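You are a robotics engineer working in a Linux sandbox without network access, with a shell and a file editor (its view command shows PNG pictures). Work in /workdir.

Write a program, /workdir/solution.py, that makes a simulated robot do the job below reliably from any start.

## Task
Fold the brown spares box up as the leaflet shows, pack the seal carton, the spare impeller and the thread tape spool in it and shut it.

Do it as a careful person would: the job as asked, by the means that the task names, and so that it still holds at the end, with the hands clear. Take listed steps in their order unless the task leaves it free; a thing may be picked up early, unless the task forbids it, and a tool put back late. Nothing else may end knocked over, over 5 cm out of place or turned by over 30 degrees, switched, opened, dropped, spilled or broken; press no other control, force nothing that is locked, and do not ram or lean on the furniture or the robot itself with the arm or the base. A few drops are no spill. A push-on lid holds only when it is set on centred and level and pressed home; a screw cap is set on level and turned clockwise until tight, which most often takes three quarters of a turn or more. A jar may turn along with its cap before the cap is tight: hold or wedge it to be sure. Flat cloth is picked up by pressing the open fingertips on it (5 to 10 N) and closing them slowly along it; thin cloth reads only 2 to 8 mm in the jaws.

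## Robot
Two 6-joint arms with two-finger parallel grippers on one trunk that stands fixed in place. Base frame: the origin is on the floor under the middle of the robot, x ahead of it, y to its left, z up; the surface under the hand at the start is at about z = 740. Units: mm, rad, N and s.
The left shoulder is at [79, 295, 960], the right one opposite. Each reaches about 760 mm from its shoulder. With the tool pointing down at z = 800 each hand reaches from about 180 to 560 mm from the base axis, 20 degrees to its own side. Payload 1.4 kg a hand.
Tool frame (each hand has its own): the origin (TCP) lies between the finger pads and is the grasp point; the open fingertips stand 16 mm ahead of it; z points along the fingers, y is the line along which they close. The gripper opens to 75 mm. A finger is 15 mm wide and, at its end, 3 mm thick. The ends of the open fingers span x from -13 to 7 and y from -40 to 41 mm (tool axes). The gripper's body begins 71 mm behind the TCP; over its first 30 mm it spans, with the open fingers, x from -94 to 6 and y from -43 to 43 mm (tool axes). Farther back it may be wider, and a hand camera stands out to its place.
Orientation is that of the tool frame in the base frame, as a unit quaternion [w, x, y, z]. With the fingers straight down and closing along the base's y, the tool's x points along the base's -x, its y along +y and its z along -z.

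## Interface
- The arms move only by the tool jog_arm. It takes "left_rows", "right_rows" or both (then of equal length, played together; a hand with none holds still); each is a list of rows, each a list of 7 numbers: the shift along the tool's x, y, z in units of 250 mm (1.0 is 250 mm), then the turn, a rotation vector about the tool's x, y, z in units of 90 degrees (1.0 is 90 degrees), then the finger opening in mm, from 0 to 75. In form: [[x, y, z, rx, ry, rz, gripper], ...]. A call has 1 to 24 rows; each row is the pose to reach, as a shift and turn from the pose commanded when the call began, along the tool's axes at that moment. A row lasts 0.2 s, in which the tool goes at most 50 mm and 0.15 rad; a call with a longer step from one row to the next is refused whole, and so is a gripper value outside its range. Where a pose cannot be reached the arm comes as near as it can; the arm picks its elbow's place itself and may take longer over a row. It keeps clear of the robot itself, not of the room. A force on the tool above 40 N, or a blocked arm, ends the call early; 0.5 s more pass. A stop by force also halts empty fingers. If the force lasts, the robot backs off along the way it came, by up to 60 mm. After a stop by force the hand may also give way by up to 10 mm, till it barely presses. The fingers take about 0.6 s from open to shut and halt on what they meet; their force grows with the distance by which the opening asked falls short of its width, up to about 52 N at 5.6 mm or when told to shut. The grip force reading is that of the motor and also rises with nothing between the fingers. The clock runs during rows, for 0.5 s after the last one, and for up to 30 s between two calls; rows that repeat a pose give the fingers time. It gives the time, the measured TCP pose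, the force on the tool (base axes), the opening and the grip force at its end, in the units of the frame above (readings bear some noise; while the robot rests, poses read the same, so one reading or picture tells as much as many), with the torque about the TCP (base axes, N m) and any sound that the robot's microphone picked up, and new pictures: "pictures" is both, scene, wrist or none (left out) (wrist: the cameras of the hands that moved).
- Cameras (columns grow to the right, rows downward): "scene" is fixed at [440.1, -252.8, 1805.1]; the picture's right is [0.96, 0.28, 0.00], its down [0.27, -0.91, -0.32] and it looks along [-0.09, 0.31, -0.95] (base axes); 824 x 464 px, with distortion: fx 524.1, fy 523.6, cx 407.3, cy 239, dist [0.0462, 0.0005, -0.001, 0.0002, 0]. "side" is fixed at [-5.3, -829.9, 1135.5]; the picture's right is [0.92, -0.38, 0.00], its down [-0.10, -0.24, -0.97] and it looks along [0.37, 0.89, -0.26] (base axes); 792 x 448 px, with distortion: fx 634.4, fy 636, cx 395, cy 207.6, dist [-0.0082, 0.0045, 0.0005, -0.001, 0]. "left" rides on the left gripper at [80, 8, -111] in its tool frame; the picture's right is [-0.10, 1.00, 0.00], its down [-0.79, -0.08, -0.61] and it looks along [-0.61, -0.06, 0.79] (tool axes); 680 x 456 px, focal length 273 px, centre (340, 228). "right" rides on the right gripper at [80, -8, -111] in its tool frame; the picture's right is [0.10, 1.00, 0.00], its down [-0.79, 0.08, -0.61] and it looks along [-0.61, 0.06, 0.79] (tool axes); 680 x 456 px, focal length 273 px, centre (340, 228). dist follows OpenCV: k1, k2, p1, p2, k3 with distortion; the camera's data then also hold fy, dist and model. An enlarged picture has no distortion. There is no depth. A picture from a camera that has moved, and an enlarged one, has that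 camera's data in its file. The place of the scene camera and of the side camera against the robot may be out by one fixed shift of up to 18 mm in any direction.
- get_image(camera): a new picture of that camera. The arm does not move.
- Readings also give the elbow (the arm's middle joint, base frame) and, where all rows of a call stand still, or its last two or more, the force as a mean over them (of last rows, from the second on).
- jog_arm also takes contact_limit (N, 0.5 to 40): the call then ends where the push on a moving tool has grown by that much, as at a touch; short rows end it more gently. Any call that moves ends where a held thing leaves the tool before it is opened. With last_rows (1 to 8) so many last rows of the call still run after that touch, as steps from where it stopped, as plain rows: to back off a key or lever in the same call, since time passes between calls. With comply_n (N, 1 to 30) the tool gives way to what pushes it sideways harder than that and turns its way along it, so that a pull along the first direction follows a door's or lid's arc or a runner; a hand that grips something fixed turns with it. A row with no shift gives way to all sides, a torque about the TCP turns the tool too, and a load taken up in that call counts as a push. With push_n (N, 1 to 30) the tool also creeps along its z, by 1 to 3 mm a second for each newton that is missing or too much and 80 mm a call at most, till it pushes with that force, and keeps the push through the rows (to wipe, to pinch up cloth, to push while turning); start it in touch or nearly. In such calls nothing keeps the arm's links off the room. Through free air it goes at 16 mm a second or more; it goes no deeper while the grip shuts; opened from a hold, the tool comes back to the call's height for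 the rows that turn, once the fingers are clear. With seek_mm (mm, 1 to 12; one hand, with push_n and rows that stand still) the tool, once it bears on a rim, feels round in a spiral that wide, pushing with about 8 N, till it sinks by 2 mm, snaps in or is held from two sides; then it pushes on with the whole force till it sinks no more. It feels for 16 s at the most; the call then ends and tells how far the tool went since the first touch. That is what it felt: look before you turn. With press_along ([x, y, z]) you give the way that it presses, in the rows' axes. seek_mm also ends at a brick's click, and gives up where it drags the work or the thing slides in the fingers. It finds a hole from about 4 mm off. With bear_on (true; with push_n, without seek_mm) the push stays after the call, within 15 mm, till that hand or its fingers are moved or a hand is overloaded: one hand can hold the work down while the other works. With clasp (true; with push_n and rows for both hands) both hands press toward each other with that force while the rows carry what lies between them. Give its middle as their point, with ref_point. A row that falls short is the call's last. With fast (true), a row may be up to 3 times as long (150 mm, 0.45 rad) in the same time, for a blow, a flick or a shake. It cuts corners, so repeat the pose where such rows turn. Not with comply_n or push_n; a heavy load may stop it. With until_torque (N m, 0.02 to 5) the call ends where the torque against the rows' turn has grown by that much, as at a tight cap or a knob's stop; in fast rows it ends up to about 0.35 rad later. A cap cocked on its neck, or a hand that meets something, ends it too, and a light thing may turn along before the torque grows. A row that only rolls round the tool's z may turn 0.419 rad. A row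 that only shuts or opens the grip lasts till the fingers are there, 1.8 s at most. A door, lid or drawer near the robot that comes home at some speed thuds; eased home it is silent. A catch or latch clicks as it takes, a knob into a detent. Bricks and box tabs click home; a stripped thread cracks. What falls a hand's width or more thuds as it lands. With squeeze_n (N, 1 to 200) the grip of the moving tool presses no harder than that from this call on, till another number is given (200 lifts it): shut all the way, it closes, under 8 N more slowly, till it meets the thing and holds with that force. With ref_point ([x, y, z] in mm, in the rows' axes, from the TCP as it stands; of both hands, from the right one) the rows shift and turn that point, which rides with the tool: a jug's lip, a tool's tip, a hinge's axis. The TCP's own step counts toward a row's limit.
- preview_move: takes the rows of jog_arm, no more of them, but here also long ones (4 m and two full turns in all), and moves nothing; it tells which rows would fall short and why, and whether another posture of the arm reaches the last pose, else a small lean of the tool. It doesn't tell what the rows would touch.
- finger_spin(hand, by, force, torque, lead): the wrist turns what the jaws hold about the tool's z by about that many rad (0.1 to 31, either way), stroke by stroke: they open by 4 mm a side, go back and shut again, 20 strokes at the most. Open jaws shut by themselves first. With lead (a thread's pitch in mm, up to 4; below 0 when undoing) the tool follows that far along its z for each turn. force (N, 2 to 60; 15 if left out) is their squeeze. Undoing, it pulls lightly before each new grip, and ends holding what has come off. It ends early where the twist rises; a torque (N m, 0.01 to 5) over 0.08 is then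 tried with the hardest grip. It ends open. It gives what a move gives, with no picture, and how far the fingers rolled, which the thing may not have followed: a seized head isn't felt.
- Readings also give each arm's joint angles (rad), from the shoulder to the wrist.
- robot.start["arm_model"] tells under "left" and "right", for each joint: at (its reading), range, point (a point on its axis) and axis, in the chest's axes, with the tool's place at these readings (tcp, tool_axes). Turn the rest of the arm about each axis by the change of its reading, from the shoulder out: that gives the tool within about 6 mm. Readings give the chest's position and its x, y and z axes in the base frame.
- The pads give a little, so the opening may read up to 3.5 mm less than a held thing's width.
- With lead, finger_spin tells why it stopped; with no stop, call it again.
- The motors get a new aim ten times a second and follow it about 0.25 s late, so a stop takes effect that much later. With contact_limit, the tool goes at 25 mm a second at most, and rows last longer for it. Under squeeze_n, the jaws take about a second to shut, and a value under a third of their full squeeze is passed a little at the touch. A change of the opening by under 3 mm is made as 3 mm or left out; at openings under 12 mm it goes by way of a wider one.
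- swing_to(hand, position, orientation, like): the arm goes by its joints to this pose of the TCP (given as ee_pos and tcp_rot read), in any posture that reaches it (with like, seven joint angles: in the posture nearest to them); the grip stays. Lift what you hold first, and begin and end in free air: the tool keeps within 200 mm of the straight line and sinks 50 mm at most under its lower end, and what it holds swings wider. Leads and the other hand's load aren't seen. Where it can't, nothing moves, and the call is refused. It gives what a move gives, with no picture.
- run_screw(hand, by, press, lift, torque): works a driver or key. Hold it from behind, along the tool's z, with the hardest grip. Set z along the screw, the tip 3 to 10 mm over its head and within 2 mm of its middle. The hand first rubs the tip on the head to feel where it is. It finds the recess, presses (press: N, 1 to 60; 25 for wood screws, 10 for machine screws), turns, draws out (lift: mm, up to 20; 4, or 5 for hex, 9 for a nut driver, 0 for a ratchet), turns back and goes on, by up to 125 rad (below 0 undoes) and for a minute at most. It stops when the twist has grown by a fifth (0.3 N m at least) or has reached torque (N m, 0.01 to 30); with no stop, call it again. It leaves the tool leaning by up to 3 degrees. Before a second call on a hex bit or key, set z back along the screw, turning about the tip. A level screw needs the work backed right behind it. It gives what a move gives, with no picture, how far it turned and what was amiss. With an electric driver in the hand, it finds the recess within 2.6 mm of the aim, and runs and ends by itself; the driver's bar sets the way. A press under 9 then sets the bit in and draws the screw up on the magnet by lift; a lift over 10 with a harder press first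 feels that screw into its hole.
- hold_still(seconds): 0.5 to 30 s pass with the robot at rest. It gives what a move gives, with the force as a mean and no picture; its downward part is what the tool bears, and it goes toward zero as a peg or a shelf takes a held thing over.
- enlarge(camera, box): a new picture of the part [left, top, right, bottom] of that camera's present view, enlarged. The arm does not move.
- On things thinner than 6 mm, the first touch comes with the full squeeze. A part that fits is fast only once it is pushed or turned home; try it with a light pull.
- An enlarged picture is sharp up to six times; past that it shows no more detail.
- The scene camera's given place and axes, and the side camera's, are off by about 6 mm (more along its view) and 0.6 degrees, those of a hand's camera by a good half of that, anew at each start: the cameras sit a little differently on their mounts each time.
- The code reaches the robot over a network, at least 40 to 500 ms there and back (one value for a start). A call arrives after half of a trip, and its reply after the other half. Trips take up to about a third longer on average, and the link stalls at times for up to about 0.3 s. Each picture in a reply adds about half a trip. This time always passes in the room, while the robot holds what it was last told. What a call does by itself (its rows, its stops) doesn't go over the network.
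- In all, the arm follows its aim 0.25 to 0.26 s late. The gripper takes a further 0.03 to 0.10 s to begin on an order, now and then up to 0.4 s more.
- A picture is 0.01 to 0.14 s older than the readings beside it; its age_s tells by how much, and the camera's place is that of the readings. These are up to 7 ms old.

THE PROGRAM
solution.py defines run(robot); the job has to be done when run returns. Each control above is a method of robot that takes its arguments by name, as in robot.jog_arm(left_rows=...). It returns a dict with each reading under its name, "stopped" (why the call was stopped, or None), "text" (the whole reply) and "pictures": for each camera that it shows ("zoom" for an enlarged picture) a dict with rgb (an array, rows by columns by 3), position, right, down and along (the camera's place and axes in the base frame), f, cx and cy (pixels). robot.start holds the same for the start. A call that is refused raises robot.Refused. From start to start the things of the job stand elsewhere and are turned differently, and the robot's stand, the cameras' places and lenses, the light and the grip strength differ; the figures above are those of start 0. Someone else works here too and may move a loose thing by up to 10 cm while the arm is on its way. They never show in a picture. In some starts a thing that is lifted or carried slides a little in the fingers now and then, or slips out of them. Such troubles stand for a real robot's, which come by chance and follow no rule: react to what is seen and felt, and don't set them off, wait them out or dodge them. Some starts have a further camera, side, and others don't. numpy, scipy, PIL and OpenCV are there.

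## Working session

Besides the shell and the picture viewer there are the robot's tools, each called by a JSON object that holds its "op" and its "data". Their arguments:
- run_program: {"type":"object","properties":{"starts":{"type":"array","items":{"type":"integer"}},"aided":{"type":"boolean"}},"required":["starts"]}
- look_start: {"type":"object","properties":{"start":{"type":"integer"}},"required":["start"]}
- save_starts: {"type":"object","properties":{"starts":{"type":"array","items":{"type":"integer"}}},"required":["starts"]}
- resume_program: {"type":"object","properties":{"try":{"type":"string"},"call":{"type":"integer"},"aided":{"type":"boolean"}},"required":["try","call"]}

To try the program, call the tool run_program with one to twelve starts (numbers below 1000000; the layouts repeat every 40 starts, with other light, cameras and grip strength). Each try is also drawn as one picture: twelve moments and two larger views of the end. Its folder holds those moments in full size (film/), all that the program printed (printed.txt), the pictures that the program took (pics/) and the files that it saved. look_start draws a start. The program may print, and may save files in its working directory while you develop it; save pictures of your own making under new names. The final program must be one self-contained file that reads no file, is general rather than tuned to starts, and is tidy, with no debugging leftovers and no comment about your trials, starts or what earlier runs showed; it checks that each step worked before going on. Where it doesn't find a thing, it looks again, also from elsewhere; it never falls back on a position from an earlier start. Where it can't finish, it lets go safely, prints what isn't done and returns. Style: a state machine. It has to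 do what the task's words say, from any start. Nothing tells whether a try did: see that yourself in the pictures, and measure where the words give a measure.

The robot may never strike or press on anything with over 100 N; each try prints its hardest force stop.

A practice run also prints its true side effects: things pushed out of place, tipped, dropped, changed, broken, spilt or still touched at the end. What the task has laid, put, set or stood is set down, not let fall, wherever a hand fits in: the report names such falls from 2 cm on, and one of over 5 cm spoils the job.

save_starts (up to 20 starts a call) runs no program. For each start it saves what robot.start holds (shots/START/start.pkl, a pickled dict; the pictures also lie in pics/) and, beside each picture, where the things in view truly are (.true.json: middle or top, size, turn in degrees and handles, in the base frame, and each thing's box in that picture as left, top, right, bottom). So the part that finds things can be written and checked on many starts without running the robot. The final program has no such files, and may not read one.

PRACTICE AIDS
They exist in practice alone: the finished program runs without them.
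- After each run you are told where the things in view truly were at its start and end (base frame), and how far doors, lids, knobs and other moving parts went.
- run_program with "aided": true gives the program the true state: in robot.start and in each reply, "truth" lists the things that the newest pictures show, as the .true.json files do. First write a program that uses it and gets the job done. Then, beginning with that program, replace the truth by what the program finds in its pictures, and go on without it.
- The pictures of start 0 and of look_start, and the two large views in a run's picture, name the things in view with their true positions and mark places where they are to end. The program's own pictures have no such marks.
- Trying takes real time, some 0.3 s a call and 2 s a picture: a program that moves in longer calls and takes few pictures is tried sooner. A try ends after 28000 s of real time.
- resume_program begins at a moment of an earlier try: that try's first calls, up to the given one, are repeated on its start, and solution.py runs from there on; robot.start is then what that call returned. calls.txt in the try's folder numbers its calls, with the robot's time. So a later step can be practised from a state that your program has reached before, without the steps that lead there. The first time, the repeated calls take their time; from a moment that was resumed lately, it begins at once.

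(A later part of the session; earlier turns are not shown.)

```bash
cd /workdir && ls && wc -l core.py sv.py job.py
```

```text
__pycache__
a.log
b.log
bel.py
boxm.py
build.py
cal1.py
cal2.py
cal3.py
core.py
core_12.py
core_13.py
core_14.py
core_v1.py
core_v2.py
crop.py
d1.txt
d2.txt
d3.txt
dev.py
dry.py
ed.py
exp_ears.py
exp_pinch.py
final.py
fold.py
fr.py
geo.py
gp.py
jd.py
job.py
job_12.py
job_13.py
job_14.py
job_v1.py
job_v2.py
job_v3.py
kin.py
lib0.py
lib1.py
lib2.py
m.png
mont.py
p1.py
p2.py
p3.py
p4.py
p5.py
p6.py
p7.py
p8.py
p9.py
pics
reach.py
rect.py
relook.py
runs
scan.py
scan2.py
scan3.py
shots
solution.py
start0
state
stub.py
summ.py
sv.py
sv_v2.py
sv_v3.py
t1.py
t10.py
t11.py
t12.py
t13.py
t14.py
t15.py
t16.py
t17.py
t2.py
t3.py
t4.py
t5.py
t6.py
t7.py
t8.py
t9.py
t_cal.py
t_clr.py
t_ekf.py
t_hold.py
t_look.py
t_meet.py
t_meet2.py
t_meet3.py
t_meet4.py
t_parts.py
tips.py
top.py
top2.py
vis.py
   863 core.py
   270 sv.py
  1318 job.py
  2451 total
```

```bash
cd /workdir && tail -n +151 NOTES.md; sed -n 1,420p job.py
```

```text
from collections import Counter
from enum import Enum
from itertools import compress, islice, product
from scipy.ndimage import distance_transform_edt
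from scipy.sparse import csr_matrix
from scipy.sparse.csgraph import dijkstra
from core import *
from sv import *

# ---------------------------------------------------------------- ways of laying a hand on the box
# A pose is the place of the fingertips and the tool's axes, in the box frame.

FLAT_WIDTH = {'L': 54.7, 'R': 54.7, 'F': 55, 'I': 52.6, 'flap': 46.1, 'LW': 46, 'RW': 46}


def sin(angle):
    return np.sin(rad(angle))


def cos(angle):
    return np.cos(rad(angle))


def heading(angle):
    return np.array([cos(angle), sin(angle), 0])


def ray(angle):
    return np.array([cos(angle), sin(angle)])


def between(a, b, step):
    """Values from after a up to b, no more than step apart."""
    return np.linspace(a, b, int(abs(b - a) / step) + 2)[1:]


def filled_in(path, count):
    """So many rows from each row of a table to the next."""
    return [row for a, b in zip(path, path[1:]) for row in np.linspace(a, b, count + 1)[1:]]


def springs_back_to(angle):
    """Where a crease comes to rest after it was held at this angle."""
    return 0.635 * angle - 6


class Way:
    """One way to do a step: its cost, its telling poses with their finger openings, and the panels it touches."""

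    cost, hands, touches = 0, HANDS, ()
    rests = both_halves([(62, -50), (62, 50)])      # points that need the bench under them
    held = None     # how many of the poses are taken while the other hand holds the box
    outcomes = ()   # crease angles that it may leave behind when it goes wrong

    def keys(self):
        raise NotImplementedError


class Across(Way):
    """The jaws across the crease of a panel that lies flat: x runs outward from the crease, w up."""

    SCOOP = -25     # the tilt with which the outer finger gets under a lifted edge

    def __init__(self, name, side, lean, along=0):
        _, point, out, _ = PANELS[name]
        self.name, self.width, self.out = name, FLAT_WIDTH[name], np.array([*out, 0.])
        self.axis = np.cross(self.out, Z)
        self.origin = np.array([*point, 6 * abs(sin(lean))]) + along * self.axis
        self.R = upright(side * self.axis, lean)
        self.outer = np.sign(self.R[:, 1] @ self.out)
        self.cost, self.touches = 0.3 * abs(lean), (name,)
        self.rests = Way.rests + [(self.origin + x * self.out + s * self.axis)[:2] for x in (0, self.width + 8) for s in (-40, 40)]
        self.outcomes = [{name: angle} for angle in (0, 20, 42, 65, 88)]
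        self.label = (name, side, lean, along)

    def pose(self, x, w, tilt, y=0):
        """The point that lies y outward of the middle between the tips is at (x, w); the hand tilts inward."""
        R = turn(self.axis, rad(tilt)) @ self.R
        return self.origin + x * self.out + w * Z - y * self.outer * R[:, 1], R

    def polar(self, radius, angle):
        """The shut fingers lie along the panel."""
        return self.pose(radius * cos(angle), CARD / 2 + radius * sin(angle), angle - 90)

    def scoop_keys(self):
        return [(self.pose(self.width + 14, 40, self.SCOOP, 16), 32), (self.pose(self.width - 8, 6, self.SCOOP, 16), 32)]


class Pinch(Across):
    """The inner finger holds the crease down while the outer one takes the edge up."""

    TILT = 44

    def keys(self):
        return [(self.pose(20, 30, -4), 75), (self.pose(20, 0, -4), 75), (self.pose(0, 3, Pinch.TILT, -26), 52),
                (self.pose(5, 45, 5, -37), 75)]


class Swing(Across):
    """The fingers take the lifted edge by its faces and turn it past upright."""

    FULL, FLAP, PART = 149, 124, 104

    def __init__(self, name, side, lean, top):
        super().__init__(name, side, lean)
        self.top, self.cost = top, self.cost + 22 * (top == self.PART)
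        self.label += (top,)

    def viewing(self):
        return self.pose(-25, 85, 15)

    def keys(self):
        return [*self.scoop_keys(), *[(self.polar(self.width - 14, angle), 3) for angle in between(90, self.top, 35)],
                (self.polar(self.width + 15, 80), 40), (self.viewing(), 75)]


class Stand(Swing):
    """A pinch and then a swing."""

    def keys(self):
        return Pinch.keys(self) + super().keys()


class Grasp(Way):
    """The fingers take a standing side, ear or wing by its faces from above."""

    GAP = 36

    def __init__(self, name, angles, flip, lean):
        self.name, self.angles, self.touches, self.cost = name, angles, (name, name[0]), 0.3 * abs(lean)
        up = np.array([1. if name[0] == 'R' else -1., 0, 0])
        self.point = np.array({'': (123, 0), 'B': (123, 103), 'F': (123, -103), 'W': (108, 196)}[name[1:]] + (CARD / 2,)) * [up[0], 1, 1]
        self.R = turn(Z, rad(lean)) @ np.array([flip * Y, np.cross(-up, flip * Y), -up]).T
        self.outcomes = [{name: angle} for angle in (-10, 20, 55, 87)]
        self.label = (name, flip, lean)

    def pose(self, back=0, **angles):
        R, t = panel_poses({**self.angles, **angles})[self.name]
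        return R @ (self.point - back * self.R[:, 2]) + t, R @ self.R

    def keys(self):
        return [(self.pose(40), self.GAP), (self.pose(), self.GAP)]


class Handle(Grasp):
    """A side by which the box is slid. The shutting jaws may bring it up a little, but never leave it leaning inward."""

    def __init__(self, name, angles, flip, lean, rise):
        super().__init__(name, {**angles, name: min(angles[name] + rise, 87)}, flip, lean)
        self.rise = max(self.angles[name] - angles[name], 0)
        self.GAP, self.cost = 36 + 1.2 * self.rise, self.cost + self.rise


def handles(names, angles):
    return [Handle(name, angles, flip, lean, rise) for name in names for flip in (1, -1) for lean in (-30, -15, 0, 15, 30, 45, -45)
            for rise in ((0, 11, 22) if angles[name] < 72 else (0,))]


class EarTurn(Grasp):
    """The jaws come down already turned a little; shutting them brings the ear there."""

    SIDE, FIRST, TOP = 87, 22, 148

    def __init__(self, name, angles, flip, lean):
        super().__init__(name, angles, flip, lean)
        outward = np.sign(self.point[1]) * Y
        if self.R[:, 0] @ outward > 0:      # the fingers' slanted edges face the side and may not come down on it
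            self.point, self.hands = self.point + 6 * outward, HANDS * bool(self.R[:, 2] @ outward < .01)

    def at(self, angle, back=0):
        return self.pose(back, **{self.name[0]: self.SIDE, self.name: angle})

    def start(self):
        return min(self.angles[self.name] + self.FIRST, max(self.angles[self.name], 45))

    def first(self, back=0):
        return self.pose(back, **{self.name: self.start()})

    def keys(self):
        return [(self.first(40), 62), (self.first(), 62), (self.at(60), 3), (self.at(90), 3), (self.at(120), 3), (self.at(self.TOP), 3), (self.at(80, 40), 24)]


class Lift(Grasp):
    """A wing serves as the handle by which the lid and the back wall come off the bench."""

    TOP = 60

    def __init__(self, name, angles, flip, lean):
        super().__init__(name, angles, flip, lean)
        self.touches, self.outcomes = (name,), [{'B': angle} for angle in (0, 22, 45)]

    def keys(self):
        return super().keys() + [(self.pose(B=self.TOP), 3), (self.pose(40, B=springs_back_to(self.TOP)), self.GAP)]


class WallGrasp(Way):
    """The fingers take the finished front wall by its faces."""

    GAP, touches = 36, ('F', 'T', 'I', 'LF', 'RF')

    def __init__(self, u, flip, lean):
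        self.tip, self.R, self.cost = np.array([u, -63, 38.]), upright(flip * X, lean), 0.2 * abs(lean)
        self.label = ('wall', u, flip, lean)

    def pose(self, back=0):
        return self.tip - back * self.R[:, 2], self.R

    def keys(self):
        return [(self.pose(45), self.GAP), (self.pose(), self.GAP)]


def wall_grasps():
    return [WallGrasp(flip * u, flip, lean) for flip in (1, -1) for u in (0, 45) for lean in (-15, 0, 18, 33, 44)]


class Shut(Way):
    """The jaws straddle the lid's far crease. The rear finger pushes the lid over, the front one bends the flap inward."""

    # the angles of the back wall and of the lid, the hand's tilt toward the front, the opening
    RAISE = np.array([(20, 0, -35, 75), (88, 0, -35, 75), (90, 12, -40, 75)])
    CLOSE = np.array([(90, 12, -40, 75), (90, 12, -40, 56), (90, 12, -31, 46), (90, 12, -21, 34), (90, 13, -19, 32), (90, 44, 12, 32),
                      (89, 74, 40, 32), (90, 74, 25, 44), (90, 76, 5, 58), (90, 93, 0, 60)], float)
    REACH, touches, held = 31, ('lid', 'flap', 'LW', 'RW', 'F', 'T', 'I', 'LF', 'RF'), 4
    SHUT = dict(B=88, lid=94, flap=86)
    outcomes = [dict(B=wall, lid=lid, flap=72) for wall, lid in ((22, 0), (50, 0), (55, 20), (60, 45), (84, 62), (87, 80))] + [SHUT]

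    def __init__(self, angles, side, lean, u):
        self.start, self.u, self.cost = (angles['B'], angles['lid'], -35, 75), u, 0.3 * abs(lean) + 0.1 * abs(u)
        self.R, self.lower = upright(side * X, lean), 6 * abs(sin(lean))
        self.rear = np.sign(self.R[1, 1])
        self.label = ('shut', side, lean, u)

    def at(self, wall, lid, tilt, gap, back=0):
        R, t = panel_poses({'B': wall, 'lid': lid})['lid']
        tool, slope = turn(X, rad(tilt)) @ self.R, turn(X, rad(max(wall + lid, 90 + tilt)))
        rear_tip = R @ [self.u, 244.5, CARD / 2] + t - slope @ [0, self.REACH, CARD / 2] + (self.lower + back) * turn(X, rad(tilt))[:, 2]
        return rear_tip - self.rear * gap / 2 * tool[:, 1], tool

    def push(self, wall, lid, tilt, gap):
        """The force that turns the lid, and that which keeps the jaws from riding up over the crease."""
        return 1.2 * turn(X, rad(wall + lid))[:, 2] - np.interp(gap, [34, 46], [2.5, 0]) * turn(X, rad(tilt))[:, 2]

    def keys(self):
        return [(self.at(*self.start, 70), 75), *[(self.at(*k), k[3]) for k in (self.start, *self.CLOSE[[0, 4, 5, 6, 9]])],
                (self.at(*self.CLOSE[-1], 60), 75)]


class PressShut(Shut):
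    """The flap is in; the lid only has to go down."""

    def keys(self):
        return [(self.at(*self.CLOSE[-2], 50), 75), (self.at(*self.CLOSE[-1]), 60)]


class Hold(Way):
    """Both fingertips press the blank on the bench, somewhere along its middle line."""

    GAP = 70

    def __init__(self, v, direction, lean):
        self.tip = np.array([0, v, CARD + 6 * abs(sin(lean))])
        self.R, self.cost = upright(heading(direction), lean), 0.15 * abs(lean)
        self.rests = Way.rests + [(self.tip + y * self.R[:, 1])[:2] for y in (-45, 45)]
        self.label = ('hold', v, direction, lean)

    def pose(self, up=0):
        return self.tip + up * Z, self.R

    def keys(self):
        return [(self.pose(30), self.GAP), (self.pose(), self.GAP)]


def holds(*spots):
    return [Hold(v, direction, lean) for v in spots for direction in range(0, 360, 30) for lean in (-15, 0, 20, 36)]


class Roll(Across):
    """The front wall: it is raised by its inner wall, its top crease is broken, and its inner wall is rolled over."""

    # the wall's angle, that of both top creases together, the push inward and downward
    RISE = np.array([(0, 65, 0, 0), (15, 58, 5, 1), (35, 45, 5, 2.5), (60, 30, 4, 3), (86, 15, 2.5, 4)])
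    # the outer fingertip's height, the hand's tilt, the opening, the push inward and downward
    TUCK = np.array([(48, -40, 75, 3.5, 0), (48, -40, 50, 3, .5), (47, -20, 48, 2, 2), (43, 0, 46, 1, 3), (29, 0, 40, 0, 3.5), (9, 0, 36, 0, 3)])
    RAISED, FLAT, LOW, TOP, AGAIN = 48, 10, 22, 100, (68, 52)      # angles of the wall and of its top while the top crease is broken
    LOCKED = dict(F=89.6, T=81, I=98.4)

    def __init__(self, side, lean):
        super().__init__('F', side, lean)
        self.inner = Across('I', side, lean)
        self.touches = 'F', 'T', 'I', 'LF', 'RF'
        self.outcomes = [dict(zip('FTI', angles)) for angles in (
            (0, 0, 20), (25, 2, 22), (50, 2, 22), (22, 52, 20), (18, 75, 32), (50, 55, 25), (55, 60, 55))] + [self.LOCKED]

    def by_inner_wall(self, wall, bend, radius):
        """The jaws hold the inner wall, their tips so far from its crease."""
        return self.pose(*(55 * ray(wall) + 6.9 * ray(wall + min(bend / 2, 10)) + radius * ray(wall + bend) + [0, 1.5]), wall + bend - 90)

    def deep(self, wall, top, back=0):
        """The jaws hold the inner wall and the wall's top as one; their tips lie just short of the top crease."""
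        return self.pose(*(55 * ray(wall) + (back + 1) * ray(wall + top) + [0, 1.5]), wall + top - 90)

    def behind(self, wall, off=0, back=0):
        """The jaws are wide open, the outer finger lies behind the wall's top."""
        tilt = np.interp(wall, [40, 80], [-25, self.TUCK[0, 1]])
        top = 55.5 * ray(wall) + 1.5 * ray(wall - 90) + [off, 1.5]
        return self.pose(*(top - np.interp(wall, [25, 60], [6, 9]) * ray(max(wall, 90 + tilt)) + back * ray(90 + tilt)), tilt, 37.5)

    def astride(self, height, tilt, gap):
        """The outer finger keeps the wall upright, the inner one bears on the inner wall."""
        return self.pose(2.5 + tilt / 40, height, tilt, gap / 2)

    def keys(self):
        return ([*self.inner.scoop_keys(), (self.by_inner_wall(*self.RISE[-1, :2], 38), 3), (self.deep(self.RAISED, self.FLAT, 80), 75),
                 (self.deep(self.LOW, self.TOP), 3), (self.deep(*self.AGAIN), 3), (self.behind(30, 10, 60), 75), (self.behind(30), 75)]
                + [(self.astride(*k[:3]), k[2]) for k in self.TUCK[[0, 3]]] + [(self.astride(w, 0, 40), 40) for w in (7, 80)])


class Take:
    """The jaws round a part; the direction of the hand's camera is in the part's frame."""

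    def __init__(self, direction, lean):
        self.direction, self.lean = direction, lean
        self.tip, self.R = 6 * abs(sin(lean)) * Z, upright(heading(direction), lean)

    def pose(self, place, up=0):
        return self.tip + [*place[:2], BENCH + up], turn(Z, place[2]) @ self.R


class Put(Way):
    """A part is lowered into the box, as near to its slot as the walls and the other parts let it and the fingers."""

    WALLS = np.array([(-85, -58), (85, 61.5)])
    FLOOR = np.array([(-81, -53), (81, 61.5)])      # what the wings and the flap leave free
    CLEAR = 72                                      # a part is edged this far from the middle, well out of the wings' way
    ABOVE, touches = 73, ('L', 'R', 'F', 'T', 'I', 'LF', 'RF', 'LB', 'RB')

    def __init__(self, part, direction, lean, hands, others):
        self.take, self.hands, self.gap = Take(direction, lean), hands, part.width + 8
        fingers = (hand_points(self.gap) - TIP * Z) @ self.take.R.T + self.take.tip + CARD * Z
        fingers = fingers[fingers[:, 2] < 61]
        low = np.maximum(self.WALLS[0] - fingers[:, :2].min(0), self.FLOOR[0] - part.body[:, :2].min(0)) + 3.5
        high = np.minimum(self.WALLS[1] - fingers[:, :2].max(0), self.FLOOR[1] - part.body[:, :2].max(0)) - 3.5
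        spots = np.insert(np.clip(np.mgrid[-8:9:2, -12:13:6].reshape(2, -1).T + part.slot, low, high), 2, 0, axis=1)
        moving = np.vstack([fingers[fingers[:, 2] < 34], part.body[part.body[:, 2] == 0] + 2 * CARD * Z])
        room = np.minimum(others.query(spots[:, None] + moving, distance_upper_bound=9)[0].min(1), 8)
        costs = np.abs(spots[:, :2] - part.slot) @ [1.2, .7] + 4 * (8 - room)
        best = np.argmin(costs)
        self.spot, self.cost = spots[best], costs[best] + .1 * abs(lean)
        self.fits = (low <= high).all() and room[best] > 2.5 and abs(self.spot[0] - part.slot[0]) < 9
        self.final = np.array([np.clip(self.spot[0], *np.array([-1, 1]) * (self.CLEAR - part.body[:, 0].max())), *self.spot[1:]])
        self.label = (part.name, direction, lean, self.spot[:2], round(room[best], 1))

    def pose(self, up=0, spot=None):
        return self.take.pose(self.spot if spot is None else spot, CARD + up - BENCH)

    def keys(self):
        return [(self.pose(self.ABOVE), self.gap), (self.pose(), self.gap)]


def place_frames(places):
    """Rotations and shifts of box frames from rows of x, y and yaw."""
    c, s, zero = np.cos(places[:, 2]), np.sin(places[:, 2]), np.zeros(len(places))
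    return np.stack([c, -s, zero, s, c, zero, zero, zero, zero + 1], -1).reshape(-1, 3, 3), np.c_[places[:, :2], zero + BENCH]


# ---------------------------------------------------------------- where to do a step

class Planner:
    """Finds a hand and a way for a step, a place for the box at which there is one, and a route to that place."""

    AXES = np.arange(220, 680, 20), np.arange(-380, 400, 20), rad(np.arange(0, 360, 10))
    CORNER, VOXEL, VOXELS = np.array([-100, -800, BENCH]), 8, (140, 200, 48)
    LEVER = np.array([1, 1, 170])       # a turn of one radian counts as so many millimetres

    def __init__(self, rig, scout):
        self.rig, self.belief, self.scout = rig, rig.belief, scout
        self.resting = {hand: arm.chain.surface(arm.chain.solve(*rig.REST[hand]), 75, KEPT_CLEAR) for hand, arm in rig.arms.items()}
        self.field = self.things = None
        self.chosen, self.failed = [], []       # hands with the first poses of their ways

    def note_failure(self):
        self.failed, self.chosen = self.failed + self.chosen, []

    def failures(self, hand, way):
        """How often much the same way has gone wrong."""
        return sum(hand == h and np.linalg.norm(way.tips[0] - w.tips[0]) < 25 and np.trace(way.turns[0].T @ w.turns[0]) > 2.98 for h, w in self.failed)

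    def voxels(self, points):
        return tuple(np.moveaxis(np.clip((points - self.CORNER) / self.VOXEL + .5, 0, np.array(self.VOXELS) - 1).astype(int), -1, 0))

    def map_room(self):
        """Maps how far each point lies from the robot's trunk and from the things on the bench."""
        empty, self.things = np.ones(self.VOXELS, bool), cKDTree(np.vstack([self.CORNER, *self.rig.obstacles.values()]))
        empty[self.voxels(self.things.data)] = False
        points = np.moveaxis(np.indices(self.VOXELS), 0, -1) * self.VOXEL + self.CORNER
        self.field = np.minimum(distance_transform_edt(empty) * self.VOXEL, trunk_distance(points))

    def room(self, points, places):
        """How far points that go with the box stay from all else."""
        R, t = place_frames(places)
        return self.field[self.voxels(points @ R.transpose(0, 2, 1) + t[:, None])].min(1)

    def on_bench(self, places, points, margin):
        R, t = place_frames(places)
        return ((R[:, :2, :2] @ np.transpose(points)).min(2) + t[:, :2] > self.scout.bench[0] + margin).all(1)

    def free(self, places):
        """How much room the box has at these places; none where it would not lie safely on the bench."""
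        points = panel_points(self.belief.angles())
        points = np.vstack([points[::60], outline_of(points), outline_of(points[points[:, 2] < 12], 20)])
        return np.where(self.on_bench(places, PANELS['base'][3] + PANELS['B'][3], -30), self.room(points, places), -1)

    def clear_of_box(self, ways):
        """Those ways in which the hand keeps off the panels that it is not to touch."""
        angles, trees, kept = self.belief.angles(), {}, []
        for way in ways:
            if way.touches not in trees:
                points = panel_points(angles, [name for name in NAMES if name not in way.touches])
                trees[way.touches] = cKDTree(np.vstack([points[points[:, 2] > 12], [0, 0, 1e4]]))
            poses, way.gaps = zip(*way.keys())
```

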